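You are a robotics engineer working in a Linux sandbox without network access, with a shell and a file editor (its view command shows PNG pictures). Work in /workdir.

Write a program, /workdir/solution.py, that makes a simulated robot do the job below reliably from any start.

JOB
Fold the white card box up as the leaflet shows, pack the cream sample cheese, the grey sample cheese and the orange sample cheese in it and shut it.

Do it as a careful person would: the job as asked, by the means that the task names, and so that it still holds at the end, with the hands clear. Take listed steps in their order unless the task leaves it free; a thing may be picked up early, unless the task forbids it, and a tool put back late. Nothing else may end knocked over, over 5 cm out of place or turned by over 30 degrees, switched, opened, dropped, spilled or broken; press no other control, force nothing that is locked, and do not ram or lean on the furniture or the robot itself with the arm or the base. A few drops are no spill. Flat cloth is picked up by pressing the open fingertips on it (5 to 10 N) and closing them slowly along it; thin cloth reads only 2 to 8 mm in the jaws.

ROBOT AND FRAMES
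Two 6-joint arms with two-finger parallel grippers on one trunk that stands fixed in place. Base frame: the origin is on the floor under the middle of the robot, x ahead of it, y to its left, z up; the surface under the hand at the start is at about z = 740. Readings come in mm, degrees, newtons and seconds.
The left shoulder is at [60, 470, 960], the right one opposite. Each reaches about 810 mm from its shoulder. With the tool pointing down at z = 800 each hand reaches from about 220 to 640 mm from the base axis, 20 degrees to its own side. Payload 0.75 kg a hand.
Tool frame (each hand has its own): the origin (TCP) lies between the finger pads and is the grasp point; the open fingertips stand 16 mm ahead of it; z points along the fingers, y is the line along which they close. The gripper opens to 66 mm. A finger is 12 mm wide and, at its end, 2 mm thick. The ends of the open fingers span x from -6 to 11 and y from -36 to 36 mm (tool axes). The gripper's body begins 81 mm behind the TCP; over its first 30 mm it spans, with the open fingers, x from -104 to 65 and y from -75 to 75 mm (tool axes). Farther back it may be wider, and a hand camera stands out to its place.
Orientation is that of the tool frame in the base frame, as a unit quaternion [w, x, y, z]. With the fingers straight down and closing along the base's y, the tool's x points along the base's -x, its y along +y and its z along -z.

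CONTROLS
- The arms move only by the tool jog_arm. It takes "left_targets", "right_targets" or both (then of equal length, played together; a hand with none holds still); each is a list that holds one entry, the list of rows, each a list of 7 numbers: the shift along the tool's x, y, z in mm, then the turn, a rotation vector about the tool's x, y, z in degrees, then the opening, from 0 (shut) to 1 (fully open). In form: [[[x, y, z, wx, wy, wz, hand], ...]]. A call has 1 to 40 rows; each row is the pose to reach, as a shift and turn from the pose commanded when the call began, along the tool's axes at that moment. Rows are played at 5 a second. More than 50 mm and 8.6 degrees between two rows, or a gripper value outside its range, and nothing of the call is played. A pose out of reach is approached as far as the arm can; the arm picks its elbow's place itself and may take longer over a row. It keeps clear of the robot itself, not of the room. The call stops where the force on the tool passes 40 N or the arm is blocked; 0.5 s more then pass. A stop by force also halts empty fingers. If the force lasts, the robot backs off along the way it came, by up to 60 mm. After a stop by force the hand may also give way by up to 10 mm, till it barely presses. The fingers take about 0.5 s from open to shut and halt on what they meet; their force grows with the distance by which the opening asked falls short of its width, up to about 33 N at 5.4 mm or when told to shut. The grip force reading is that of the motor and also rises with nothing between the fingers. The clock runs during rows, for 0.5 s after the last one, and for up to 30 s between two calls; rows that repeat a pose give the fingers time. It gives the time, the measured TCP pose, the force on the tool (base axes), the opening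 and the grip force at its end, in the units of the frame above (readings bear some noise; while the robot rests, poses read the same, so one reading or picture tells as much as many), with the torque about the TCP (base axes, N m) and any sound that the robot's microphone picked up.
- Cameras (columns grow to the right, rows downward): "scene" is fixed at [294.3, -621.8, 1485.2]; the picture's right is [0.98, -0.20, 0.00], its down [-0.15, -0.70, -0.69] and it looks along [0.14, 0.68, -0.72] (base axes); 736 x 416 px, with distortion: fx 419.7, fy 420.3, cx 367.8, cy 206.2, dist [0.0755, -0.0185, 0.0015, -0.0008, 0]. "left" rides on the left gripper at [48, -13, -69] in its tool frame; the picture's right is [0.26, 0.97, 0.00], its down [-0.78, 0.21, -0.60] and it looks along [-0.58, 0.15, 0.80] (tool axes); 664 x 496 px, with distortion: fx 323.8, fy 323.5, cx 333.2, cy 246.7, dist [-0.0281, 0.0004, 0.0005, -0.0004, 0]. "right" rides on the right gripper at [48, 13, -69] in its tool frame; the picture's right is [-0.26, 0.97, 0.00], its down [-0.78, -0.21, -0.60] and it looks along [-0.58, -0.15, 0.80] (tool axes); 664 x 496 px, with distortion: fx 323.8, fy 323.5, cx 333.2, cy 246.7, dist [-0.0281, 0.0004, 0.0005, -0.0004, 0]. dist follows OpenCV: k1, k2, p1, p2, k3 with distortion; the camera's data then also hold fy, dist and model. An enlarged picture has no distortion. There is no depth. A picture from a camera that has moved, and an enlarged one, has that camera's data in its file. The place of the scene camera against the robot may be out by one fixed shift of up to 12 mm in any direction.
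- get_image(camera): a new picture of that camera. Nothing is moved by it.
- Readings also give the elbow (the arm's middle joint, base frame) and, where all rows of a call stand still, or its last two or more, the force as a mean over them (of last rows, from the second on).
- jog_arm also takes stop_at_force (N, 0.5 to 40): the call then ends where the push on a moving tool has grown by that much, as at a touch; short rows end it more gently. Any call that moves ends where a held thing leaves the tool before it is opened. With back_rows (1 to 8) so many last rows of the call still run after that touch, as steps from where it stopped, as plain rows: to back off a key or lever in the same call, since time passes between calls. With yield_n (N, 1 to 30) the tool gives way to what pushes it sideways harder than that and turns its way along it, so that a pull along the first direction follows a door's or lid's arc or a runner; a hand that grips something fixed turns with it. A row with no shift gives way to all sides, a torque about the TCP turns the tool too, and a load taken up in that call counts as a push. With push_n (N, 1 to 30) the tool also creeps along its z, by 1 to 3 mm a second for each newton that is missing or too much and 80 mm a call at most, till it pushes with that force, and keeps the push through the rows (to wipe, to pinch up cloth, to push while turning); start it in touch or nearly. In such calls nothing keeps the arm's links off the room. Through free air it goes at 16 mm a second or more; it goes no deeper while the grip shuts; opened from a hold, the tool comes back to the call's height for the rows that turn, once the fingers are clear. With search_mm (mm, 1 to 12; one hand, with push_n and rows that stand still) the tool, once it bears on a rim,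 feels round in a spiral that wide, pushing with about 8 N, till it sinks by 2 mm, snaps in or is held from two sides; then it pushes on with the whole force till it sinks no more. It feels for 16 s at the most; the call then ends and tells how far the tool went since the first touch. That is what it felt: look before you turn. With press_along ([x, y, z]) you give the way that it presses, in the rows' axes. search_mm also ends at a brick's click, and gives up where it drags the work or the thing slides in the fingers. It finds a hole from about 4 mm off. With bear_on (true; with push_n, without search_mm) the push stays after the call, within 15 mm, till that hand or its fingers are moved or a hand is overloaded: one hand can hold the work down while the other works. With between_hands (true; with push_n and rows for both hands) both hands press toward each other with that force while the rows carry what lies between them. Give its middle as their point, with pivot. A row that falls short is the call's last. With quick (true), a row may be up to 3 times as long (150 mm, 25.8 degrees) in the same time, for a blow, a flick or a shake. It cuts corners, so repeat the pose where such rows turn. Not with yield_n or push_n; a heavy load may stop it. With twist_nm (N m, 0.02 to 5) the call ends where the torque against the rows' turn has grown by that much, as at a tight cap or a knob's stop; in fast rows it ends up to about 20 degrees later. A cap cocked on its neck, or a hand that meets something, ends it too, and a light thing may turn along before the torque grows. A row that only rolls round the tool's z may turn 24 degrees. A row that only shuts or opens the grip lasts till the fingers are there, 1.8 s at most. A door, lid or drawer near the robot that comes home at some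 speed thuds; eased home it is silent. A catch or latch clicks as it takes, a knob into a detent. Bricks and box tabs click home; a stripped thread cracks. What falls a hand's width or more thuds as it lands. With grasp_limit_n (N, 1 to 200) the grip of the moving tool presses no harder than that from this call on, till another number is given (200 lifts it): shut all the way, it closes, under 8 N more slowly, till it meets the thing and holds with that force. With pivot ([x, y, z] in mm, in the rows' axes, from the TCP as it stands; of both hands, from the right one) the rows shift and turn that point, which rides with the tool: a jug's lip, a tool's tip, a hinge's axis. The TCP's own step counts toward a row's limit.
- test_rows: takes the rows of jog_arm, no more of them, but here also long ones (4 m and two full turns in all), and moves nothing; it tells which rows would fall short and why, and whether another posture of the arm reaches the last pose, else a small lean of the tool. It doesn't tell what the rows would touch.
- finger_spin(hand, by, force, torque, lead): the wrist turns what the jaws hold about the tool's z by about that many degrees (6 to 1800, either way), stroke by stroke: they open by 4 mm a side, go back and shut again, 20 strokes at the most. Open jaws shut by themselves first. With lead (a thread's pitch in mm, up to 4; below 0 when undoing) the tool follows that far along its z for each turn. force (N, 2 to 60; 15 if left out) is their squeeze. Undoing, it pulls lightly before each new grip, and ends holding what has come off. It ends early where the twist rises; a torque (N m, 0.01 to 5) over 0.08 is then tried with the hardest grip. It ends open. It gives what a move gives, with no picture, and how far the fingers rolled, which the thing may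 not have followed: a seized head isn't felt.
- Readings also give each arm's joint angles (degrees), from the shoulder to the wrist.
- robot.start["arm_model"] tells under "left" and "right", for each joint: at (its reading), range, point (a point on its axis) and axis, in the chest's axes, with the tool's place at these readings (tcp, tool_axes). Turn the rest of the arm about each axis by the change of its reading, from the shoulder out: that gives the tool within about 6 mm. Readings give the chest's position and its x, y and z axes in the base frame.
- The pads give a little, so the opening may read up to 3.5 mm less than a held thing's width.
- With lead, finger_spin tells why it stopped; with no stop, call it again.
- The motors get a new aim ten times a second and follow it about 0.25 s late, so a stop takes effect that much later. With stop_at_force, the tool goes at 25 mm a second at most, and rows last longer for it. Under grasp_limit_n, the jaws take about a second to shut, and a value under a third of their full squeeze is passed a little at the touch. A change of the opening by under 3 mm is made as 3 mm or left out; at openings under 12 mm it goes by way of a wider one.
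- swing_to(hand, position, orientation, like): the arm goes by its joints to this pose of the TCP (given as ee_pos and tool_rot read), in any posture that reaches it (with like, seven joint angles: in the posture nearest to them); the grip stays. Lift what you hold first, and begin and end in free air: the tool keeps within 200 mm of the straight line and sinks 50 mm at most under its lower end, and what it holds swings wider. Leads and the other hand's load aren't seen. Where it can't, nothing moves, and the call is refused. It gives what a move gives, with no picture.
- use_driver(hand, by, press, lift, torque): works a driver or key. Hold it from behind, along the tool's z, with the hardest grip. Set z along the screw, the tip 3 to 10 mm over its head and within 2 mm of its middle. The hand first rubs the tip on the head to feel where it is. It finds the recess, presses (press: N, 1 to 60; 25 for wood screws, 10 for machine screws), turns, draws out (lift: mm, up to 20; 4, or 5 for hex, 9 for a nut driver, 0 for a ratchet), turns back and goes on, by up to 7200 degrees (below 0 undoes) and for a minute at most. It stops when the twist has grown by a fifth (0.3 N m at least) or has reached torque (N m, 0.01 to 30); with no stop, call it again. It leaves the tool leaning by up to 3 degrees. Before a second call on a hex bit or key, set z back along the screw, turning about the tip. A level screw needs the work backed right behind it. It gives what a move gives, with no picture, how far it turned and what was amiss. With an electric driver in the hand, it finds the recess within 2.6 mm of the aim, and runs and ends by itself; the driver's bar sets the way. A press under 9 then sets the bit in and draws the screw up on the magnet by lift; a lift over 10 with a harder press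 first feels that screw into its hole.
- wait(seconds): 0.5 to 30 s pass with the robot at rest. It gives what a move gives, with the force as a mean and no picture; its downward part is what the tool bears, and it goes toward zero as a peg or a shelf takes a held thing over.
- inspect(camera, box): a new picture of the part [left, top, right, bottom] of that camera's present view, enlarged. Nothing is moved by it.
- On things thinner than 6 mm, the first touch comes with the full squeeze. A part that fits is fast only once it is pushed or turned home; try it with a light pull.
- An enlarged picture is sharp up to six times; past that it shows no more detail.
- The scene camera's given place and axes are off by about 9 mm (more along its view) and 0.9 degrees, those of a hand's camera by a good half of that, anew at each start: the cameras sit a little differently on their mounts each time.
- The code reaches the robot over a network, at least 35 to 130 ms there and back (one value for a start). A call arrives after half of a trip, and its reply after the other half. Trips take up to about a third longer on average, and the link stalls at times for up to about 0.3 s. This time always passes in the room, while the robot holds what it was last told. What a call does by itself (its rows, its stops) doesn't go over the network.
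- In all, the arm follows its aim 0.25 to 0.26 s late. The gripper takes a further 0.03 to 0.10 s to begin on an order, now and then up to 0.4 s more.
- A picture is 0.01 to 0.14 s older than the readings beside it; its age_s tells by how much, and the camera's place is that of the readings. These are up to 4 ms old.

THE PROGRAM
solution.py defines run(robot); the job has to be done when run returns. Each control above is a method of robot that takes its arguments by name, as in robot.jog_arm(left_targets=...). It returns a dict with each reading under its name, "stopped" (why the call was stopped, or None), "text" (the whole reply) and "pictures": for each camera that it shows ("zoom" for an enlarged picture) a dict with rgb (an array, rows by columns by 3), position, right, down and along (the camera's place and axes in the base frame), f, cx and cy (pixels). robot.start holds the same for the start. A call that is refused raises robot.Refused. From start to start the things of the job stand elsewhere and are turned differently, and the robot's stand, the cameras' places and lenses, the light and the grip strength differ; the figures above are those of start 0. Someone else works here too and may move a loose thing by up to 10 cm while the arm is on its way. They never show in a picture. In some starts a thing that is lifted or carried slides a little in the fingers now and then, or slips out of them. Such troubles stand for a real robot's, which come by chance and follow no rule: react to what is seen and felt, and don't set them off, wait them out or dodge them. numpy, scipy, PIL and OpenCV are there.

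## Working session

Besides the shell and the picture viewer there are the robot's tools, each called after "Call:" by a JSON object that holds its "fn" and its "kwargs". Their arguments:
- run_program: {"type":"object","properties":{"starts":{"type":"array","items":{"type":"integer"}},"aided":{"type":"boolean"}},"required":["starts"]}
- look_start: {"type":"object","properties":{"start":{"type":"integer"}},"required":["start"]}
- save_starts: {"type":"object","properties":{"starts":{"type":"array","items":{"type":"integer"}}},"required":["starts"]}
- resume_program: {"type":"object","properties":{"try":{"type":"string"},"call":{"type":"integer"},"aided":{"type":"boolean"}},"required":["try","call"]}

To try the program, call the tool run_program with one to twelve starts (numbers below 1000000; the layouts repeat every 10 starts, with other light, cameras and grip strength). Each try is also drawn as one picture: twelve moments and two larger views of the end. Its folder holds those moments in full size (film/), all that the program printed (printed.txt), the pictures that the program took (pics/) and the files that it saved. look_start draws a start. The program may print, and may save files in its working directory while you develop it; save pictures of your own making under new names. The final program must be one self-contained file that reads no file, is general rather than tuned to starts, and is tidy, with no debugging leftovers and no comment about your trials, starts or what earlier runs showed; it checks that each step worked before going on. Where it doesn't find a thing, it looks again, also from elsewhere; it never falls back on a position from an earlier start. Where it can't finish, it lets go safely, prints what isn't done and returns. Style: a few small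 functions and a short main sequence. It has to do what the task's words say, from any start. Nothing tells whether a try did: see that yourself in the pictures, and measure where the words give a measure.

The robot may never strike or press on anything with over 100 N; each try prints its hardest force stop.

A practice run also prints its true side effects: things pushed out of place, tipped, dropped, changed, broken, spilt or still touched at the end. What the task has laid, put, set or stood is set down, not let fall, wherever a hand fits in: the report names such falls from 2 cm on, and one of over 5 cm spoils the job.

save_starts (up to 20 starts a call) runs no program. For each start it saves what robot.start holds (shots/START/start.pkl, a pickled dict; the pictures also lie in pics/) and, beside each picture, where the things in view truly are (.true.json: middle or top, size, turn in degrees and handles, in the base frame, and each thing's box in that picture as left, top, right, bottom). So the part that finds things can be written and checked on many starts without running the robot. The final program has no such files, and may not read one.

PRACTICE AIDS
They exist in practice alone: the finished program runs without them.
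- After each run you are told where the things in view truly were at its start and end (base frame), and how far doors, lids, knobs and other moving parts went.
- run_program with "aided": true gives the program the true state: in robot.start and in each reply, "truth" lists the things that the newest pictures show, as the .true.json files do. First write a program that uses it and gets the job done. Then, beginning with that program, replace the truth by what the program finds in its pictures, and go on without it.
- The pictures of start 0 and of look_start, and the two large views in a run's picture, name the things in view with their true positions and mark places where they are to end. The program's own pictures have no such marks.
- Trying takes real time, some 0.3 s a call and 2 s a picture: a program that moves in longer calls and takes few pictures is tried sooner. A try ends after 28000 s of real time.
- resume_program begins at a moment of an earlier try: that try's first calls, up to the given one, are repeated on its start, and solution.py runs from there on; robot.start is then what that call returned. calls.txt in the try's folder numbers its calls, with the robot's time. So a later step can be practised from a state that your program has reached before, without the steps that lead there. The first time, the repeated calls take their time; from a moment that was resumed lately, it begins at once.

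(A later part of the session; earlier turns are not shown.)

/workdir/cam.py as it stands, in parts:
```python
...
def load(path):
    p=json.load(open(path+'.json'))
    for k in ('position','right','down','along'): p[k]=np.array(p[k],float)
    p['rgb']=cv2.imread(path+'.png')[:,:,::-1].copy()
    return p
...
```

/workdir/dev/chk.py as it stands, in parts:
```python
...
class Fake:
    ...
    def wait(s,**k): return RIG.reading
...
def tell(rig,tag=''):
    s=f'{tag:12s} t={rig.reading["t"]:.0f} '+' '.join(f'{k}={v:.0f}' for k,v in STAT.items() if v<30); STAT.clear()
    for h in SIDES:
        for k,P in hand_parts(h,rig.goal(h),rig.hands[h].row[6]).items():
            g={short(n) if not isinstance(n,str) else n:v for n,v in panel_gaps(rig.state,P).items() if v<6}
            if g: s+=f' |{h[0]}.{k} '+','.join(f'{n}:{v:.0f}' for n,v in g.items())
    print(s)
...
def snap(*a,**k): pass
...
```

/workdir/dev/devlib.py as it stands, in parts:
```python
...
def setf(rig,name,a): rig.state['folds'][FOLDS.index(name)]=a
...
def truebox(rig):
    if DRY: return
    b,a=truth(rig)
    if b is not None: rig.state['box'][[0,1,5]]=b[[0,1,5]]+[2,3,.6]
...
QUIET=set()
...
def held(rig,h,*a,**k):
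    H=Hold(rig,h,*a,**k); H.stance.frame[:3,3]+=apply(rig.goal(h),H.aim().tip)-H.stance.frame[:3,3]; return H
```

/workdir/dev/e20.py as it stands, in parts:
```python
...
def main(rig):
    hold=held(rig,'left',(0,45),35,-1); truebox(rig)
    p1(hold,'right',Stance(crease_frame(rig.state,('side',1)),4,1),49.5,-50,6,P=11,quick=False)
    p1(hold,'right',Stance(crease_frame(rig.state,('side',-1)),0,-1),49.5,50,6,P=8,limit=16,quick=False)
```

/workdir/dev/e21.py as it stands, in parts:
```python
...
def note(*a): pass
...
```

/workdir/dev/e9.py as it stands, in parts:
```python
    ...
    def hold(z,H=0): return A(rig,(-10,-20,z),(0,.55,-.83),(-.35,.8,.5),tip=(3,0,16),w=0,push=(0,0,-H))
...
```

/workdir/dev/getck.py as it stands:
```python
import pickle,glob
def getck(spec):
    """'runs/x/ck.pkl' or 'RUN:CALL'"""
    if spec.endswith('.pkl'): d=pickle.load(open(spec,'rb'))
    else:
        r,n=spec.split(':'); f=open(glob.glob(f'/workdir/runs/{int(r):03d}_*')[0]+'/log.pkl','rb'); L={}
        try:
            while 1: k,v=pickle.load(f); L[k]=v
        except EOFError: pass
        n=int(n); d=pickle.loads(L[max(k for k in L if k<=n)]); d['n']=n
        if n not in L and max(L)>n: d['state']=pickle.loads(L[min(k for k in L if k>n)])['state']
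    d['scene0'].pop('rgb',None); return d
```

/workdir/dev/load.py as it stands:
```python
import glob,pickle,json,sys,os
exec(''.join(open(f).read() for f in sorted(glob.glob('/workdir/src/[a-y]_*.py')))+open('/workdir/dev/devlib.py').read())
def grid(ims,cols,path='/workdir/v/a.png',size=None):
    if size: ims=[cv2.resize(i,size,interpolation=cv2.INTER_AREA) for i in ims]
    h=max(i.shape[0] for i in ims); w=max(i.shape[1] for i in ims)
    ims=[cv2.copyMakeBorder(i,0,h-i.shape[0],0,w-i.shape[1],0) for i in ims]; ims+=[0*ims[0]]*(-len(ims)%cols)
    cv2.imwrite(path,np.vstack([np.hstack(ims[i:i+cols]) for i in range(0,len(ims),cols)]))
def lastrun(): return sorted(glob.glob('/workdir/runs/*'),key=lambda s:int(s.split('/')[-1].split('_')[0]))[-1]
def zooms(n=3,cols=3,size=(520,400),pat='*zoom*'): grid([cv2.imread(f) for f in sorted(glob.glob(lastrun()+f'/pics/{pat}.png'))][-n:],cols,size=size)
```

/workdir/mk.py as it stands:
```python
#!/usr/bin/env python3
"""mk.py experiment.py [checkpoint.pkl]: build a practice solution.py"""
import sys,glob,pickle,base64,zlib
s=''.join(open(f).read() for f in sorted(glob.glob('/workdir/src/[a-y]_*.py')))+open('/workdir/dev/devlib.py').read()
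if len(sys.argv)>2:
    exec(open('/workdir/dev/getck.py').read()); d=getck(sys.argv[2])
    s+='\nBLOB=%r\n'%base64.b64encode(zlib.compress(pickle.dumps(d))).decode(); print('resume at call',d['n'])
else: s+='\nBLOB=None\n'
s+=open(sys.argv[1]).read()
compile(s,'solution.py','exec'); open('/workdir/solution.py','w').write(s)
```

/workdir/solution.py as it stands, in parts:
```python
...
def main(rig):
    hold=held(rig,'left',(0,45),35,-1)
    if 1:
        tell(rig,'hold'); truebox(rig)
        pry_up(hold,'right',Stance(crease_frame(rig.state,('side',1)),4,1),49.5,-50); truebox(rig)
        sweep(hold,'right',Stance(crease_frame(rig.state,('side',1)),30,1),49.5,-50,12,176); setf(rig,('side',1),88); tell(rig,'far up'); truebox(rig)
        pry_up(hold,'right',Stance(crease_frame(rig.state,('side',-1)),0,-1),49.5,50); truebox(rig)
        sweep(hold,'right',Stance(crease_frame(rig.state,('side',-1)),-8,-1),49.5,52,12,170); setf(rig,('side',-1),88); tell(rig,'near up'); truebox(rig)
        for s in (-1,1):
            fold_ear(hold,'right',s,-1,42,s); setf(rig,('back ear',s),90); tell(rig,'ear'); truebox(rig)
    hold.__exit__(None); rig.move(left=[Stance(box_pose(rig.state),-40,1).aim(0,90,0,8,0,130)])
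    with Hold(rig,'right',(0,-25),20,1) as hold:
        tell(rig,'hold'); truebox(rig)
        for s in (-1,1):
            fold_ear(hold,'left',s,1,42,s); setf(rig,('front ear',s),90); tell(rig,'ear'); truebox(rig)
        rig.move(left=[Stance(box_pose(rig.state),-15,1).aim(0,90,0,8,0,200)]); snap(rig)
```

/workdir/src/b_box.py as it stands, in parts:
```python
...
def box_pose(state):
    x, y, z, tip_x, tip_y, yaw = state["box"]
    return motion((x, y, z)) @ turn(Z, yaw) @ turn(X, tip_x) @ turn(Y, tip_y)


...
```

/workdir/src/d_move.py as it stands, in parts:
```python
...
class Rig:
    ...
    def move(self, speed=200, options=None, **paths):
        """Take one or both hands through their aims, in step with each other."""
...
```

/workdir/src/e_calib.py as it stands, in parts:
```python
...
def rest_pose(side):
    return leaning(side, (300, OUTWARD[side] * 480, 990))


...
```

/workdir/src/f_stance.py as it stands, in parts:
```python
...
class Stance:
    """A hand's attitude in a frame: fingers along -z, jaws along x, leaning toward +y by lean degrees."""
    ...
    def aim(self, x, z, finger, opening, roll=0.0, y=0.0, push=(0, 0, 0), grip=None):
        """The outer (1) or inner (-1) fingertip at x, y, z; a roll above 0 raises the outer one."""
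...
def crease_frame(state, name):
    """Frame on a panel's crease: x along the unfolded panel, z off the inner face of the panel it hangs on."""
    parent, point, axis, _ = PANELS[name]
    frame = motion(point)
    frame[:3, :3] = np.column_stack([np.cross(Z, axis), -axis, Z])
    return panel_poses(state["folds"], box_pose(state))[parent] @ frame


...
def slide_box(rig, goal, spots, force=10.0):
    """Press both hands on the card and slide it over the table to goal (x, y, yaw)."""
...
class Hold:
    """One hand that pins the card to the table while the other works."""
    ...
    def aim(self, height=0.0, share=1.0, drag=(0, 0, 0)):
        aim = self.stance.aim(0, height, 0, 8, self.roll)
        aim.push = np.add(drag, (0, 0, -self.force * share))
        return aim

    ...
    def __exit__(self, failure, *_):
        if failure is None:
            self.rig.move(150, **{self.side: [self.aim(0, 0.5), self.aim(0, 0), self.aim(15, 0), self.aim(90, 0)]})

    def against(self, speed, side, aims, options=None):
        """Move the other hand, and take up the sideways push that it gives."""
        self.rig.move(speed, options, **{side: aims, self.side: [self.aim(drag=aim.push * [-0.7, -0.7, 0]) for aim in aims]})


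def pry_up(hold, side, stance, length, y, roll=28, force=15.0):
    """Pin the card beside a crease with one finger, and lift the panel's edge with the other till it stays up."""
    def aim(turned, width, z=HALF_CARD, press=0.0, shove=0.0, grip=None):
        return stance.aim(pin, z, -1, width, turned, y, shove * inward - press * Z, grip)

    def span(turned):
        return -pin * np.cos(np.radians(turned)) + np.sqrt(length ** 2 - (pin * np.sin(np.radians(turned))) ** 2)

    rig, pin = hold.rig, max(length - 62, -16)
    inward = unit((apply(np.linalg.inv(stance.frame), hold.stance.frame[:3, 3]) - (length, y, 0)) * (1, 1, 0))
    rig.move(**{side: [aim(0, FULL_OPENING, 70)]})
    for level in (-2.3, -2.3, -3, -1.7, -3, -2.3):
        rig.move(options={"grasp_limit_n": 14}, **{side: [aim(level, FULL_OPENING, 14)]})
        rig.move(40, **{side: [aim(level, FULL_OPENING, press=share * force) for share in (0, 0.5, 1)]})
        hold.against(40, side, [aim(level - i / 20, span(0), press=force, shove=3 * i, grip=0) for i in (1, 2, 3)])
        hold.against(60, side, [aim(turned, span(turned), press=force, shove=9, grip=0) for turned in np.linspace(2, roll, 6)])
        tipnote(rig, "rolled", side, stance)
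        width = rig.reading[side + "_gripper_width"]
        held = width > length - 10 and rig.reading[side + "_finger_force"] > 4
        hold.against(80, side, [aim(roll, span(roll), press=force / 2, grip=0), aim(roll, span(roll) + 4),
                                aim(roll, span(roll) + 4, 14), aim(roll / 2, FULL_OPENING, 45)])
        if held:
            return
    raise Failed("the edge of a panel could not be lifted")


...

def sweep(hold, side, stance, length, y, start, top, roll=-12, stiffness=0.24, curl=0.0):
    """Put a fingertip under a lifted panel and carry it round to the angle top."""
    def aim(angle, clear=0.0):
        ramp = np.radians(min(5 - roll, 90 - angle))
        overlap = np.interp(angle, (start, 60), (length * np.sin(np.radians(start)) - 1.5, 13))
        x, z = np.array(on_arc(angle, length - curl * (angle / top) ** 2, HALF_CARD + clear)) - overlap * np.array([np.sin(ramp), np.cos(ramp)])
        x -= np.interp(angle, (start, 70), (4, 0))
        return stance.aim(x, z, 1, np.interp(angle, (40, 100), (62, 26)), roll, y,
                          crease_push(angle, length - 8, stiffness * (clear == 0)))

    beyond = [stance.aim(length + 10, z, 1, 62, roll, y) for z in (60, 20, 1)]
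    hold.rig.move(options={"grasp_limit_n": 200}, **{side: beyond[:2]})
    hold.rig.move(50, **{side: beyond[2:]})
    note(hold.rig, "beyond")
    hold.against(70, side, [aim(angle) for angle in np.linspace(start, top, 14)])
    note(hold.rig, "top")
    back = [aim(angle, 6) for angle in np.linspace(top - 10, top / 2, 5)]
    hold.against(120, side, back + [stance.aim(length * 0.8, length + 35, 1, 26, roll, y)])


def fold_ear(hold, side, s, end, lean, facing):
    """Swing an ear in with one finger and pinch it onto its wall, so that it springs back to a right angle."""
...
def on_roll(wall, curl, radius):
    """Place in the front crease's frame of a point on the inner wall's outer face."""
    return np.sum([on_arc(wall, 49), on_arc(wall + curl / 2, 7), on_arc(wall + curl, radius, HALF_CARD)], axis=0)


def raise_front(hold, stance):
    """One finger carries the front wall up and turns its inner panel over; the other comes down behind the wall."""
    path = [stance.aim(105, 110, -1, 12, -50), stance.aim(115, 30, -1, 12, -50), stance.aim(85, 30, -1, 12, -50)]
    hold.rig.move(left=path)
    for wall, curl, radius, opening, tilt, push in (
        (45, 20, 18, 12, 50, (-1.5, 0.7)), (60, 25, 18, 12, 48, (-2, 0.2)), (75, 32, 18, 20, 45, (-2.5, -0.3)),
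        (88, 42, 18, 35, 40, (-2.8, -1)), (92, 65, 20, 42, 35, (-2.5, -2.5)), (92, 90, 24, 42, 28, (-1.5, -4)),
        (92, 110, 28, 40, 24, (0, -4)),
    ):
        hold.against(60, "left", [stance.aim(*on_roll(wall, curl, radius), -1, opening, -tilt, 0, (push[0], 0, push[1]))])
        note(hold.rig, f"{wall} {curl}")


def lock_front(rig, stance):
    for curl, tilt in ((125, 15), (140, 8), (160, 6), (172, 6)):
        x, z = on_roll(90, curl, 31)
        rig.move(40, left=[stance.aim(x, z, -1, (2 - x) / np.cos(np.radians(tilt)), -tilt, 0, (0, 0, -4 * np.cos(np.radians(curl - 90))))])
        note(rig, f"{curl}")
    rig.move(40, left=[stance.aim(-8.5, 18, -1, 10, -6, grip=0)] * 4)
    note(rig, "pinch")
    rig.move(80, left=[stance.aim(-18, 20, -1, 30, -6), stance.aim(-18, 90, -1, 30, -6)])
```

```bash
cd /workdir; python3 - <<'EOF'
p='src/f_stance.py'; s=open(p).read()
a=s.index('def raise_front'); b=s.index('def lock_front')
s=s[:a]+'''def raise_front(hold, stance):
    """One finger carries the front wall up and turns its inner panel over; the other comes down behind the wall."""
    path = [stance.aim(110, 110, -1, 12, -50), stance.aim(120, 32, -1, 12, -50), stance.aim(100, 32, -1, 12, -50)]
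    hold.rig.move(left=path)
    for wall, curl, radius, opening, tilt, push in (
        (35, 42, 22, 12, 50, (-1.5, 0.3)), (48, 55, 22, 12, 48, (-2.3, -0.8)), (56, 80, 22, 12, 42, (-2.5, -2.5)),
        (60, 103, 22, 14, 35, (-2.5, -6)), (62, 118, 22, 20, 28, (-2.5, -9)), (70, 122, 22, 30, 24, (-2.5, -10)),
        (80, 127, 22, 40, 20, (-2, -9)), (90, 132, 24, 36, 15, (-1, -7)),
    ):
        hold.against(60, "left", [stance.aim(*on_roll(wall, curl, radius), -1, opening, -tilt, 0, (push[0], 0, push[1]))])
        note(hold.rig, f"{wall} {curl}")


'''+s[b:]
s=s.replace("for curl, tilt in ((125, 15), (140, 8), (160, 6), (172, 6)):","for curl, tilt in ((145, 8), (160, 6), (172, 6)):")
s=s.replace('''    note(hold.rig, "top")\n''','''    note(hold.rig, "top"); dwell(hold.rig)\n''')
open(p,'w').write(s)
EOF
cat > dev/e19.py <<'EOF'
QUIET|={'beyond','down','squeeze','60','swung','pinched'}
DW=[30]
def dwell(rig):
    if DW: rig.reading=rig.robot.wait(seconds=DW.pop()); tell(rig,'dwelt')
def main(rig):
    slide_box(rig,(400,-75,5),{'left':(0,110),'right':(0,-130)}); tell(rig,'slid'); truebox(rig)
    rig.move(right=[Stance(box_pose(rig.state),5,1).aim(0,90,0,8,0,-120)])
    with Hold(rig,'left',(0,45),35,-1) as hold:
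        truebox(rig)
        pry_up(hold,'right',Stance(crease_frame(rig.state,('side',1)),4,1),49.5,-50); truebox(rig)
        sweep(hold,'right',Stance(crease_frame(rig.state,('side',1)),30,1),49.5,-50,12,145); setf(rig,('side',1),72); tell(rig,'far up'); truebox(rig)
        pry_up(hold,'right',Stance(crease_frame(rig.state,('side',-1)),0,-1),49.5,50); truebox(rig)
        sweep(hold,'right',Stance(crease_frame(rig.state,('side',-1)),-8,-1),49.5,52,12,145); setf(rig,('side',-1),72); tell(rig,'near up'); truebox(rig)
        for s in (-1,1):
            fold_ear(hold,'right',s,-1,42,s); setf(rig,('back ear',s),90); tell(rig,'ear'); truebox(rig)
    rig.move(left=[Stance(box_pose(rig.state),-40,1).aim(0,90,0,8,0,130)])
    with Hold(rig,'right',(0,-25),20,1) as hold:
        truebox(rig)
        for s in (-1,1):
            fold_ear(hold,'left',s,1,42,s); setf(rig,('front ear',s),90); tell(rig,'ear'); truebox(rig)
        pry_up(hold,'left',Stance(crease_frame(rig.state,'rim'),-24,1),54.1,-12,roll=34); tell(rig,'pried'); truebox(rig)
        st=Stance(crease_frame(rig.state,'front'),0,1)
        sweep(hold,'left',st,103,0,4,82,roll=-15,stiffness=.17,curl=9); tell(rig,'swept'); truebox(rig)
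        st=Stance(crease_frame(rig.state,'front'),0,1)
        raise_front(hold,st); setf(rig,'front',90); setf(rig,'rim',65); setf(rig,'inner',65)
    rig.move(right=[rest_pose('right')]); snap(rig,130)
    lock_front(rig,st); tell(rig,'done'); rig.move(left=[rest_pose('left')]); snap(rig,130)
EOF
dev/ck dev/e19.py 23:40; ./mk.py dev/e19.py 23:40
```

```text
slid         t=81 rq4=25
rolled       t=100 rq4=30 rq5=22 lq4=30  
  top        t=109 lq4=30 rq4=30 rq5=22  
far up       t=111 lq4=30  
rolled       t=118 lq4=30  
  top        t=126 lq4=30 rstand=23 rq4=24 rq5=24  
near up      t=128 lq4=30 rq5=29  
ear          t=138 rq4=27 lq4=30  
ear          t=146 lq4=30  
ear          t=172 lstand=10 lq4=20  
ear          t=180 lq4=27  
rolled       t=190 lq4=19 lq1=23 hh=27 |l.body fe-:4  
pried        t=191 lq1=23 hh=20  
  35 42      t=205 ltable=25  
  56 80      t=208 lq4=30  
  60 103     t=209 lq4=30  
  90 132     t=212 hh=25  
  145        t=218 hh=18  
resume at call 40
```

Call:
{"fn": "resume_program", "kwargs": {"try": "023_start0", "call": 40, "aided": true}}

```text
start 0: the program ran to its end; ended at 161 s after 28 calls; force stops 1, the hardest at 40 N; side effects: none; picture: runs/034_start0/film.png
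truly, at the start (base frame, mm): white card box middle [449.0, 17.0, 741.0], turned 172.0 degrees; cream sample cheese middle [337.0, 265.0, 759.0], turned 144.0 degrees; white card box inside top [448.0, 15.0, 743.0], turned 172.0 degrees; grey sample cheese middle [674.0, 209.0, 758.0], turned 148.0 degrees; orange sample cheese middle [491.0, 255.0, 757.0], turned -140.0 degrees; white card box right back ear middle [334.0, -74.0, 741.0], turned to 0.0 degrees (shut 90.0, open 0.0); white card box back wall middle [434.0, -89.0, 741.0], turned to -0.0 degrees (shut 90.0, open 0.0); white card box right side middle [348.0, 31.0, 741.0], turned to -0.0 degrees (shut 90.0, open 0.0); white card box right lid wing middle [330.0, -179.0, 741.0], turned to 0.0 degrees (shut 90.0, open 0.0); white card box lid middle [420.0, -189.0, 741.0], turned to 0.0 degrees (shut 90.0, open 0.0); white card box left back ear middle [534.0, -102.0, 741.0], turned to 0.0 degrees (shut 90.0, open 0.0); white card box inner wall middle [471.0, 177.0, 741.0], turned to 0.0 degrees (shut 90.0, open 0.0); white card box right front ear middle [363.0, 137.0, 741.0], turned to -0.0 degrees (shut 90.0, open 0.0); white card box left lid wing middle [510.0, -204.0, 741.0], turned to 0.0 degrees (shut 90.0, open 0.0); white card box wall top middle [467.0, 149.0, 741.0], turned to -0.0 degrees (shut 90.0, open 0.0); white card box left side middle [549.0, 3.0, 741.0], turned to -0.0 degrees (shut 90.0, open 0.0)
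truly, at the end (base frame, mm): white card box middle [396.0, -78.0, 741.0], turned 177.0 degrees; cream sample cheese middle [337.0, 265.0, 759.0], turned 144.0 degrees; white card box inside top [396.0, -80.0, 743.0], turned 177.0 degrees; grey sample cheese middle [674.0, 209.0, 758.0], turned 148.0 degrees; orange sample cheese middle [491.0, 255.0, 757.0], turned -140.0 degrees; white card box front wall middle [402.0, 28.0, 742.0], turned to 0.1 degrees (shut 90.0, open 0.0); white card box right side middle [296.0, -73.0, 747.0], turned to 11.9 degrees (shut 90.0, open 0.0); white card box right back ear middle [290.0, -179.0, 747.0], turned to 0.2 degrees (shut 90.0, open 0.0); white card box wall top middle [403.0, 56.0, 742.0], turned to 0.7 degrees (shut 90.0, open 0.0); white card box left side middle [476.0, -82.0, 766.0], turned to 82.6 degrees (shut 90.0, open 0.0); white card box left front ear middle [482.0, 25.0, 766.0], turned to -0.5 degrees (shut 90.0, open 0.0); white card box back wall middle [391.0, -184.0, 742.0], turned to 0.2 degrees (shut 90.0, open 0.0); white card box inner wall middle [405.0, 83.0, 742.0], turned to -0.0 degrees (shut 90.0, open 0.0); white card box right front ear middle [302.0, 34.0, 747.0], turned to 0.1 degrees (shut 90.0, open 0.0); white card box right lid wing middle [294.0, -284.0, 742.0], turned to 0.2 degrees (shut 90.0, open 0.0); white card box left back ear middle [470.0, -188.0, 766.0], turned to -0.5 degrees (shut 90.0, open 0.0)
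truly, parts that move: white card box right back ear turns from 90 (shut) to 0 (open) degrees: 0 at the start, 0 to 0.2 on the way, 0.2 at the end; white card box back wall turns from 90 (shut) to 0 (open) degrees: -0 at the start, -0.1 to 0.2 on the way, 0.2 at the end; white card box right side turns from 90 (shut) to 0 (open) degrees: -0 at the start, -0 to 11.9 on the way, 11.9 at the end; white card box right lid wing turns from 90 (shut) to 0 (open) degrees: 0 at the start, 0 to 0.2 on the way, 0.2 at the end; white card box lid turns from 90 (shut) to 0 (open) degrees: 0 at the start, 0 to 0.1 on the way, -0 at the end; white card box left back ear turns from 90 (shut) to 0 (open) degrees: 0 at the start, -8.3 to 0.1 on the way, -0.5 at the end; white card box inner wall turns from 90 (shut) to 0 (open) degrees: 0 at the start, 0 to 0 on the way, -0 at the end; white card box right front ear turns from 90 (shut) to 0 (open) degrees: -0 at the start, -0 to 0.1 on the way, 0.1 at the end
[44] slid t=82 box [402 -74 742   0   2]  |l e[-1  0 -1] F[ 0  0 -6] w9 |r e[ 2 -3  3] F[-1 -1 -6] w8
  [52] rolled w=32.8 F=0.1 [-19.3   2.7] [10.2 16.8] [400. -77.   0.] s+=7
  [57] rolled w=41.6 F=9.1 [-3.5  5.9] [33.6 24.3] [398. -78.  -2.] s+=38
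[61]   top t=120 box [396 -79 741   0  -3] s+=137 be+=-3 fe+=-3 |l e[-3 -2 -1] F[-2 -3 20] w9 |r e[ 0 -1  5] F[12  4  5] w26
[62] dwelt t=151 box [396 -79 741   0  -3] s+=139 be+=-8 fe+=-8 |r e[-1 -1  4] F[6 0 4] w26
[63] far up t=153 box [396 -79 741   0  -3] s+=83 be+=-0 fe+=-0 |r e[ 1 -2 -2] F[-15  -7   1] w26
FAILED the arm was stopped: stopped in row 6 (right hand): the force on the tool passed its limit at 40 N (the readings are from after the stop); the commanded pose is now the measured one
```

```bash
cd /workdir; cat > dev/logs.py <<'EOF'
#!/usr/bin/env python3
"""logs.py RUN side n0 n1: forces and joint errors"""
exec(open('/workdir/dev/load.py').read())
f=open(glob.glob(f'/workdir/runs/{int(sys.argv[1]):03d}_*')[0]+'/log.pkl','rb'); h=sys.argv[2]
while 1:
    try: n,v=pickle.load(f)
    except EOFError: break
    if not int(sys.argv[3])<=n<=int(sys.argv[4]): continue
    d=pickle.loads(v); r=d['reading']; q=np.delete(r[h+'_joint angles'],2); row=d['hands'][h]['row']
    print(n,'F',np.round(r[h+'_ft_force']).astype(int),'w',r[h+'_gripper_width'],'dq',(q-row[:6]).round(1),'pre',row[7:].round(1),'lag',d['hands'][h]['lag'].round(1))
EOF
python3 dev/logs.py 33 right 49 57; python3 dev/logs.py 33 right 64 68;  python3 dev/logs.py 34 right 65 68
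```

```text
49 F [-13  -8   3] w 66.0 dq [ 0.1 -0.4  0.9  0.2 -0.7 -0.2] pre [0. 0. 0. 0. 0. 0.] lag [-0.2  0.9 -0.6  0.2 -0.3 -0.5]
50 F [-11  -8  22] w 65.8 dq [ 0.1 -0.2  0.4  0.  -0.3 -0.2] pre [ 0.   1.6  0.8 -1.1 -0.7 -0.1] lag [-0.2  0.9 -0.5  0.2 -0.3 -0.5]
51 F [  5 -12  11] w 55.1 dq [-0.6  0.1 -0.2  1.5 -0.6  0.7] pre [4.5 1.7 1.  4.1 0.  0.9] lag [-0.1  0.3  0.3  0.2  0.  -0.4]
52 F [11 -2  8] w 33.4 dq [ 1.8 -0.   0.7  4.  -0.4  1.2] pre [ 4.5  1.6  1.1  4.9 -0.6  1.1] lag [ 0.2 -0.9  0.6 -0.2 -0.3  0.5]
53 F [-11  -9   2] w 64.1 dq [-0.1 -0.1  0.8 -0.2 -0.5 -0.1] pre [0. 0. 0. 0. 0. 0.] lag [-0.2  0.9 -0.6  0.2  0.3 -0.5]
54 F [-15 -10   2] w 64.1 dq [-0.  -0.2  0.7  0.1 -0.4 -0.2] pre [0. 0. 0. 0. 0. 0.] lag [-0.2  0.9 -0.6  0.2  0.3 -0.5]
55 F [-11  -5  21] w 64.1 dq [ 0.1 -0.1  0.  -0.2  0.2 -0.2] pre [ 0.   1.6  0.8 -1.1 -0.7 -0.1] lag [-0.2  0.9 -0.5  0.2 -0.3 -0.5]
56 F [12 -7 12] w 48.8 dq [-0.7  0.   0.   1.9 -0.8  0.7] pre [4.5 1.7 1.  4.1 0.  0.9] lag [-0.1  0.3  0.3  0.2  0.  -0.4]
57 F [23  2  3] w 41.8 dq [-1.1 -0.1  0.2  3.8 -1.2  1. ] pre [ 4.5  1.6  1.1  4.9 -0.6  1.1] lag [ 0.2 -0.9  0.6 -0.2 -0.3  0.5]
64 F [2 1 4] w 65.9 dq [-0.1  0.5 -0.4  0.1 -0.2 -0.3] pre [0. 0. 0. 0. 0. 0.] lag [ 0.2  0.9  0.6 -0.2 -0.3  0.5]
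65 F [ 1  0 19] w 66.0 dq [-0.   0.1 -0.2  0.2 -0.1  0.1] pre [ 0.   1.3  0.8  1.2  0.3 -0.1] lag [ 0.2  0.9  0.6 -0.2 -0.3  0.5]
66 F [-10  -6  23] w 59.3 dq [ 0.1  0.  -0.2 -0.4 -0.6  0.3] pre [-1.3  1.  -0.  -1.  -2.1 -0.8] lag [-0.1  0.9  0.2 -0.2 -0.2  0.4]
67 F [-23 -17  27] w 56.2 dq [ 0.6 -0.2 -0.1 -1.  -1.4 -0.4] pre [-1.3  0.9 -0.2 -2.1 -3.9 -0.7] lag [-0.2  0.9 -0.6  0.2  0.3 -0.5]
68 F [ 8 10 -4] w 64.2 dq [-0.2 -0.3  0.1  0.1 -0.4 -0.1] pre [0. 0. 0. 0. 0. 0.] lag [ 0.2 -0.9  0.6 -0.2 -0.3  0.5]
65 F [3 1 4] w 66.0 dq [-0.1  0.2  0.2  0.1 -0.5 -0.2] pre [0. 0. 0. 0. 0. 0.] lag [ 0.2  0.9  0.6 -0.2 -0.3  0.5]
66 F [ 1 -1 20] w 66.0 dq [-0.2 -0.2  0.2  0.2 -0.4  0.2] pre [ 0.   1.3  0.8  1.1  0.4 -0.1] lag [ 0.2  0.9  0.6 -0.2 -0.3  0.5]
67 F [-9 -4 25] w 60.2 dq [-0.2 -0.1  0.2  0.1 -0.7  0.2] pre [-1.   0.9 -0.1 -0.8 -2.1 -0.8] lag [-0.1  0.9  0.2 -0.2 -0.2  0.4]
68 F [ 2  1 -1] w 58.1 dq [0. 0. 0. 0. 0. 0.] pre [0. 0. 0. 0. 0. 0.] lag [0. 0. 0. 0. 0. 0.]
```

```bash
cd /workdir; python3 - <<'EOF'
p='src/f_stance.py'; s=open(p).read()
s=s.replace("def pry_up(hold, side, stance, length, y, roll=28, force=15.0):","def pry_up(hold, side, stance, length, y, force, roll=24):")
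s=s.replace("return stance.aim(pin, z, -1, width, turned, y, shove * inward - press * Z, grip)","return stance.aim(pin, z + max(turned, 0) / 30, -1, width, turned, y, shove * inward - press * Z, grip)")
s=s.replace("shove=3 * i, grip=0","shove=2 * i, grip=0").replace("shove=9, grip=0","shove=7, grip=0")
open(p,'w').write(s)
s=open('dev/e19.py').read()
s=s.replace("4,1),49.5,-50)","4,1),49.5,-50,19)").replace("0,-1),49.5,50)","0,-1),49.5,50,12)").replace("54.1,-12,roll=34)","54.1,-12,15,roll=34)")
s=s.replace("DW=[30]","DW=[0,[30,30],[15]]").replace("    if DW: rig.reading=rig.robot.wait(seconds=DW.pop()); tell(rig,'dwelt')","    for t in DW.pop() or []: rig.reading=rig.robot.wait(seconds=t)")
a=s.index("    slide_box"); b=s.index("        truebox(rig)\n")
s=s[:a]+"    hold=held(rig,'left',(0,45),35,-1)\n    if 1:\n"+s[b:]
s=s.replace("    rig.move(left=[Stance(box_pose(rig.state),-40,1)","    hold.__exit__(None); rig.move(left=[Stance(box_pose(rig.state),-40,1)")
open('dev/e19.py','w').write(s)
EOF
dev/ck dev/e19.py 34:47 | grep -i "fail\|hh=1\|=[0-9] "; ./mk.py dev/e19.py 34:47
```

```text
pried        t=192 lq1=24 hh=19  
  145        t=218 hh=18  
resume at call 47
```

Call:
{"fn": "resume_program", "kwargs": {"try": "034_start0", "call": 47, "aided": true}}

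```text
start 0: the program ran to its end; ended at 272 s after 53 calls; force stops 1, the hardest at 40 N; side effects: sample pack is still touched; picture: runs/035_start0/film.png
truly, at the start (base frame, mm): white card box middle [449.0, 17.0, 741.0], turned 172.0 degrees; cream sample cheese middle [337.0, 265.0, 759.0], turned 144.0 degrees; white card box inside top [448.0, 15.0, 743.0], turned 172.0 degrees; grey sample cheese middle [674.0, 209.0, 758.0], turned 148.0 degrees; orange sample cheese middle [491.0, 255.0, 757.0], turned -140.0 degrees; white card box right back ear middle [334.0, -74.0, 741.0], turned to 0.0 degrees (shut 90.0, open 0.0); white card box back wall middle [434.0, -89.0, 741.0], turned to -0.0 degrees (shut 90.0, open 0.0); white card box right side middle [348.0, 31.0, 741.0], turned to -0.0 degrees (shut 90.0, open 0.0); white card box right lid wing middle [330.0, -179.0, 741.0], turned to 0.0 degrees (shut 90.0, open 0.0); white card box lid middle [420.0, -189.0, 741.0], turned to 0.0 degrees (shut 90.0, open 0.0); white card box left back ear middle [534.0, -102.0, 741.0], turned to 0.0 degrees (shut 90.0, open 0.0); white card box inner wall middle [471.0, 177.0, 741.0], turned to 0.0 degrees (shut 90.0, open 0.0); white card box right front ear middle [363.0, 137.0, 741.0], turned to -0.0 degrees (shut 90.0, open 0.0); white card box left lid wing middle [510.0, -204.0, 741.0], turned to 0.0 degrees (shut 90.0, open 0.0); white card box wall top middle [467.0, 149.0, 741.0], turned to -0.0 degrees (shut 90.0, open 0.0); white card box left side middle [549.0, 3.0, 741.0], turned to -0.0 degrees (shut 90.0, open 0.0)
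truly, at the end (base frame, mm): white card box middle [404.0, -77.0, 741.0], turned -180.0 degrees; cream sample cheese middle [337.0, 265.0, 759.0], turned 144.0 degrees; white card box inside top [404.0, -79.0, 743.0], turned -180.0 degrees; grey sample cheese middle [674.0, 209.0, 758.0], turned 148.0 degrees; orange sample cheese middle [491.0, 255.0, 757.0], turned -140.0 degrees; white card box inner wall middle [404.0, 79.0, 759.0], turned to 26.4 degrees (shut 90.0, open 0.0); white card box right back ear middle [352.0, -155.0, 770.0], turned to 91.1 degrees (shut 90.0, open 0.0); white card box left front ear middle [456.0, 1.0, 771.0], turned to 90.8 degrees (shut 90.0, open 0.0); white card box left back ear middle [459.0, -155.0, 771.0], turned to 90.4 degrees (shut 90.0, open 0.0); white card box right side middle [324.0, -78.0, 766.0], turned to 81.8 degrees (shut 90.0, open 0.0); white card box back wall middle [405.0, -184.0, 741.0], turned to 0.0 degrees (shut 90.0, open 0.0); white card box left side middle [486.0, -77.0, 766.0], turned to 79.2 degrees (shut 90.0, open 0.0); white card box lid middle [405.0, -285.0, 741.0], turned to -0.0 degrees (shut 90.0, open 0.0); white card box right lid wing middle [314.0, -288.0, 742.0], turned to 0.2 degrees (shut 90.0, open 0.0); white card box left lid wing middle [496.0, -288.0, 742.0], turned to 0.6 degrees (shut 90.0, open 0.0); white card box lid flap middle [406.0, -381.0, 741.0], turned to 0.0 degrees (shut 90.0, open 0.0)
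truly, parts that move: white card box right back ear turns from 90 (shut) to 0 (open) degrees: 0 at the start, -28.1 to 172 on the way, 91.1 at the end; white card box back wall turns from 90 (shut) to 0 (open) degrees: -0 at the start, -0.1 to 0.2 on the way, 0 at the end; white card box right side turns from 90 (shut) to 0 (open) degrees: -0 at the start, -0 to 146.8 on the way, 81.8 at the end; white card box right lid wing turns from 90 (shut) to 0 (open) degrees: 0 at the start, 0 to 0.2 on the way, 0.2 at the end; white card box lid turns from 90 (shut) to 0 (open) degrees: 0 at the start, -0.2 to 0.1 on the way, -0 at the end; white card box left back ear turns from 90 (shut) to 0 (open) degrees: 0 at the start, -6.3 to 172 on the way, 90.4 at the end; white card box inner wall turns from 90 (shut) to 0 (open) degrees: 0 at the start, 0 to 27.3 on the way, 26.4 at the end; white card box right front ear turns from 90 (shut) to 0 (open) degrees: -0 at the start, -28.2 to 172 on the way, 96.2 at the end
  [52] rolled w=51.1 F=9.4 [-7.4  2.9] [39.7 22.1] [401. -76.   1.] s+=28
[56]   top t=110 box [396 -78 741   0  -2] s+=136 be+=-2 fe+=-2 |l e[-4 -1 -1] F[-5  3 20] w9 |r e[-1  0  4] F[13  4  3] w26
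[58] far up t=128 box [396 -78 741   0  -2] s+=82 be+=-1 fe+=-1 |l e[-4 -2 -1] F[ 2 -1 18] w9 |r e[-1 -2 -5] F[-16  -8   1] w26
  [63] rolled w=55.1 F=11.1 [-9.7  2.4] [41.1 23.8] [396. -78.  -2.] s-=31 s+=82
[67]   top t=144 box [401 -77 741   0   0] s-=141 be-=-11 fe-=-11 |l e[-1  0 -1] F[ 0  3 17] w9 |r e[ 5 -2  3] F[-15 -11  14] w26
[70] near up t=207 box [402 -76 741   0   0] s-=88 fe-=-13 be-=-13 |r e[-2  0  3] F[ 6  8 -4] w26
[75] ear t=218 box [402 -76 741   0   0] be-=91 s-=82 |r e[ 0 -1  5] F[ 7  4 -6] w63
[80] ear t=226 box [403 -76 741   0   1] be+=90 s+=78 |l e[ 0  0 -1] F[ 4 -3 18] w9 |r e[-1 -1  1] F[11  5 -6] w63
[90] ear t=253 box [403 -76 741   0   1] fe-=92 |l e[-1  0  1] F[ 6 -8 -7] w63 |r e[-1  0 -1] F[ 4  2 19] w8
[95] ear t=262 box [404 -76 741   0   0] fe+=91 |l e[-1  1 -3] F[12 -9 -7] w61 |r e[-1 -1 -1] F[ 1  2 21] w8
FAILED the arm was stopped: stopped in row 7 (left hand): the force on the tool passed its limit at 40 N (the readings are from after the stop); the commanded pose is now the measured one
```

```bash
cd /workdir; python3 dev/logs.py 35 left 96 101; python3 - <<'EOF'
p='src/f_stance.py'; s=open(p).read()
s=s.replace("z + max(turned, 0) / 30","z + max(turned, 0) / 20").replace("np.linspace(2, roll, 6)","np.arange(1, roll, 3.2)")
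s=s.replace("""    note(hold.rig, "top"); dwell(hold.rig)\n""","""    note(hold.rig, "top")\n    if dwell:\n        hold.rig.robot.wait(seconds=dwell)\n""")
s=s.replace("roll=-12, stiffness=0.24, curl=0.0):","roll=-12, stiffness=0.24, curl=0.0, dwell=0):")
open(p,'w').write(s)
EOF
cat > dev/e18.py <<'EOF'
def main(rig):
    hold=held(rig,'right',(0,-25),20,1); truebox(rig)
    pry_up(hold,'left',Stance(crease_frame(rig.state,'rim'),-24,1),54.1,-12,10,roll=34); tell(rig,'pried'); truebox(rig)
    st=Stance(crease_frame(rig.state,'front'),0,1)
    sweep(hold,'left',st,103,0,4,82,roll=-15,stiffness=.17,curl=9); tell(rig,'swept'); truebox(rig)
    st=Stance(crease_frame(rig.state,'front'),0,1)
    raise_front(hold,st); setf(rig,'front',90); setf(rig,'rim',65); setf(rig,'inner',65)
    hold.__exit__(None); rig.move(right=[rest_pose('right')]); snap(rig,130)
    lock_front(rig,st); tell(rig,'done'); rig.move(left=[rest_pose('left')]); snap(rig,130)
EOF
dev/ck dev/e18.py 35:95 | grep -i "fail\|hh=1\|=[0-9] "; ./mk.py dev/e18.py 35:95
```

```text
96 F [-6 10  2] w 63.7 dq [-0.1 -0.   0.1 -0.2 -0.2 -0.2] pre [0. 0. 0. 0. 0. 0.] lag [ 0.2  0.9 -0.6 -0.2  0.3  0.5]
97 F [ 1 -3  4] w 63.7 dq [ 0.  -0.2  0.6 -0.1 -0.4  0.2] pre [0. 0. 0. 0. 0. 0.] lag [-0.2  0.9  0.6 -0.2 -0.3  0.5]
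98 F [-2  3 22] w 65.4 dq [-0.1 -0.3  0.6  0.4  0.4  0.1] pre [ 0.   1.6  1.1  1.4  1.1 -1.1] lag [-0.2  0.9  0.4 -0.2 -0.3  0.5]
99 F [-8 18 25] w 56.5 dq [ 0.   0.  -0.2  1.2  0.6 -0.2] pre [ 2.1  1.4  0.6  2.1 -0.7 -0.7] lag [-0.   0.8 -0.3  0.1 -0.1  0.4]
100 F [-6 12  4] w 49.1 dq [0. 0. 0. 0. 0. 0.] pre [0. 0. 0. 0. 0. 0.] lag [0. 0. 0. 0. 0. 0.]
pried        t=274 lq1=24 hh=19  
  145        t=300 hh=18  
resume at call 95
```

Call:
{"fn": "resume_program", "kwargs": {"try": "035_start0", "call": 95, "aided": true}}

```text
start 0: the program ran to its end; ended at 311 s after 29 calls; force stops 0; side effects: none; picture: runs/036_start0/film.png
truly, at the start (base frame, mm): white card box middle [449.0, 17.0, 741.0], turned 172.0 degrees; cream sample cheese middle [337.0, 265.0, 759.0], turned 144.0 degrees; white card box inside top [448.0, 15.0, 743.0], turned 172.0 degrees; grey sample cheese middle [674.0, 209.0, 758.0], turned 148.0 degrees; orange sample cheese middle [491.0, 255.0, 757.0], turned -140.0 degrees; white card box right back ear middle [334.0, -74.0, 741.0], turned to 0.0 degrees (shut 90.0, open 0.0); white card box back wall middle [434.0, -89.0, 741.0], turned to -0.0 degrees (shut 90.0, open 0.0); white card box right side middle [348.0, 31.0, 741.0], turned to -0.0 degrees (shut 90.0, open 0.0); white card box right lid wing middle [330.0, -179.0, 741.0], turned to 0.0 degrees (shut 90.0, open 0.0); white card box lid middle [420.0, -189.0, 741.0], turned to 0.0 degrees (shut 90.0, open 0.0); white card box left back ear middle [534.0, -102.0, 741.0], turned to 0.0 degrees (shut 90.0, open 0.0); white card box inner wall middle [471.0, 177.0, 741.0], turned to 0.0 degrees (shut 90.0, open 0.0); white card box right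 front ear middle [363.0, 137.0, 741.0], turned to -0.0 degrees (shut 90.0, open 0.0); white card box left lid wing middle [510.0, -204.0, 741.0], turned to 0.0 degrees (shut 90.0, open 0.0); white card box wall top middle [467.0, 149.0, 741.0], turned to -0.0 degrees (shut 90.0, open 0.0); white card box left side middle [549.0, 3.0, 741.0], turned to -0.0 degrees (shut 90.0, open 0.0)
truly, at the end (base frame, mm): white card box middle [406.0, -89.0, 741.0], turned -179.0 degrees; cream sample cheese middle [337.0, 265.0, 759.0], turned 144.0 degrees; white card box inside top [406.0, -91.0, 743.0], turned -179.0 degrees; grey sample cheese middle [674.0, 209.0, 758.0], turned 148.0 degrees; orange sample cheese middle [491.0, 255.0, 757.0], turned -140.0 degrees; white card box lid flap middle [412.0, -393.0, 742.0], turned to 0.0 degrees (shut 90.0, open 0.0); white card box right lid wing middle [319.0, -301.0, 742.0], turned to 0.2 degrees (shut 90.0, open 0.0); white card box lid middle [410.0, -296.0, 741.0], turned to -0.0 degrees (shut 90.0, open 0.0); white card box left lid wing middle [501.0, -298.0, 742.0], turned to 0.6 degrees (shut 90.0, open 0.0); white card box right back ear middle [345.0, -168.0, 776.0], turned to 90.8 degrees (shut 90.0, open 0.0); white card box back wall middle [408.0, -195.0, 741.0], turned to 0.0 degrees (shut 90.0, open 0.0); white card box left back ear middle [471.0, -166.0, 776.0], turned to 90.0 degrees (shut 90.0, open 0.0)
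truly, parts that move: white card box right back ear turns from 90 (shut) to 0 (open) degrees: 0 at the start, -28.1 to 172 on the way, 90.8 at the end; white card box back wall turns from 90 (shut) to 0 (open) degrees: -0 at the start, -0 to 0.2 on the way, 0 at the end; white card box right side turns from 90 (shut) to 0 (open) degrees: -0 at the start, -0 to 146.8 on the way, 63.2 at the end; white card box right lid wing turns from 90 (shut) to 0 (open) degrees: 0 at the start, 0 to 0.2 on the way, 0.2 at the end; white card box lid turns from 90 (shut) to 0 (open) degrees: 0 at the start, -0.2 to 0 on the way, -0 at the end; white card box left back ear turns from 90 (shut) to 0 (open) degrees: 0 at the start, -6.3 to 172 on the way, 90 at the end; white card box inner wall turns from 90 (shut) to 0 (open) degrees: 0 at the start, -0.1 to 30.1 on the way, 11.4 at the end; white card box right front ear turns from 90 (shut) to 0 (open) degrees: -0 at the start, -28.2 to 172 on the way, 92.6 at the end
  [100] rolled w=53.8 F=11.0 [-3.9  2.4] [42.1 30.3] [404. -76.   0.] inner=30 rim=11 fe+=91 be-=91 be+=90 s-=82 s+=79 fe-=102
[101] pried t=275 box [404 -76 741   0   0] inner=9 be-=91 be+=90 s-=82 s+=79 fe+=91 fe-=92 |l e[-1 -1 -1] F[  9 -16  -4] w64 |r e[-1  0  0] F[-4 -5 20] w8
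[103]   beyond t=278 box [404 -76 741   0   0]  |l e[ 1  1 -1] F[ 1 -2  8] w64
[104]   top t=282 box [404 -76 741   0   0] inner=22 rim=10 front=70 |l e[2 1 0] F[-9 16  3] w37 |r e[ 0  0 -1] F[-1 -1 21] w8
[105] swept t=284 box [404 -76 741   0   0] inner=12 front=32 rim=2 |l e[-1  3 -1] F[ 0  0 -6] w26 |r e[-1  0  0] F[ 5  4 20] w8
[107]   35 42 t=288 box [404 -76 741   0   0] front=46 |l e[-2 -1 -4] F[-2  3 -6] w14
[108]   48 55 t=290 box [404 -76 741   0   0] front=65 |l e[-2 -1 -1] F[-1  3 -8] w13
[109]   56 80 t=291 box [404 -76 741   0   0] front=80 |l e[ 0  0 -1] F[-7 10  4] w14
[110]   60 103 t=292 box [404 -76 741   0   0] inner=12 front=90 |l e[-1  1 -1] F[-4  7  7] w14 |r e[-1  0 -1] F[-2 -3 20] w8
[111]   62 118 t=293 box [404 -76 741   0   0] front=96 fe+=125 fe-=144 s+=77 |l e[ 0 -1  5] F[-8 12 16] w20 |r e[ 0  0 -1] F[-1 -4 19] w8
[112]   70 122 t=294 box [404 -76 741   0   0] rim=6 front=104 s-=72 fe+=150 fe-=152 s+=71 |l e[ 0 -2  6] F[-7 12 18] w30
[113]   80 127 t=295 box [404 -76 741   0   0] rim=13 front=109 s-=66 fe+=155 fe-=156 s+=66 |l e[0 0 9] F[-13  20  22] w40 |r e[ 0 -1 -1] F[ 0 -4 19] w8
[114]   90 132 t=296 box [404 -77 741   0   0] rim=61 front=112 fe+=157 s-=61 fe-=158 s+=61 |l e[ 0  0 11] F[-14  20  23] w35
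[118]   145 t=302 box [404 -76 741   0   0] rim=54 front=125 fe+=160 fe-=161 s+=44 s-=44 |l e[ 0 -8 16] F[-8 11 16] w28
[119]   160 t=303 box [404 -75 741   0   0] fe+=156 fe-=157 s+=41 s-=41 |l e[  0 -14  20] F[-6  6 15] w21
[120]   172 t=304 box [404 -73 741   0   0] fe+=154 fe-=154 |l e[  0 -17  23] F[  7 -15  13] w16
[121]   pinch t=306 box [404 -67 741   0   0] rim=35 |l e[  0 -17  26] F[-1 -5 12] w0
[122] done t=308 box [406 -89 741   0   1] rim=31 front=75 fe+=91 fe-=93 s+=62 s-=63 |l e[ 0  2 -3] F[ 0 -1 -6] w30
```

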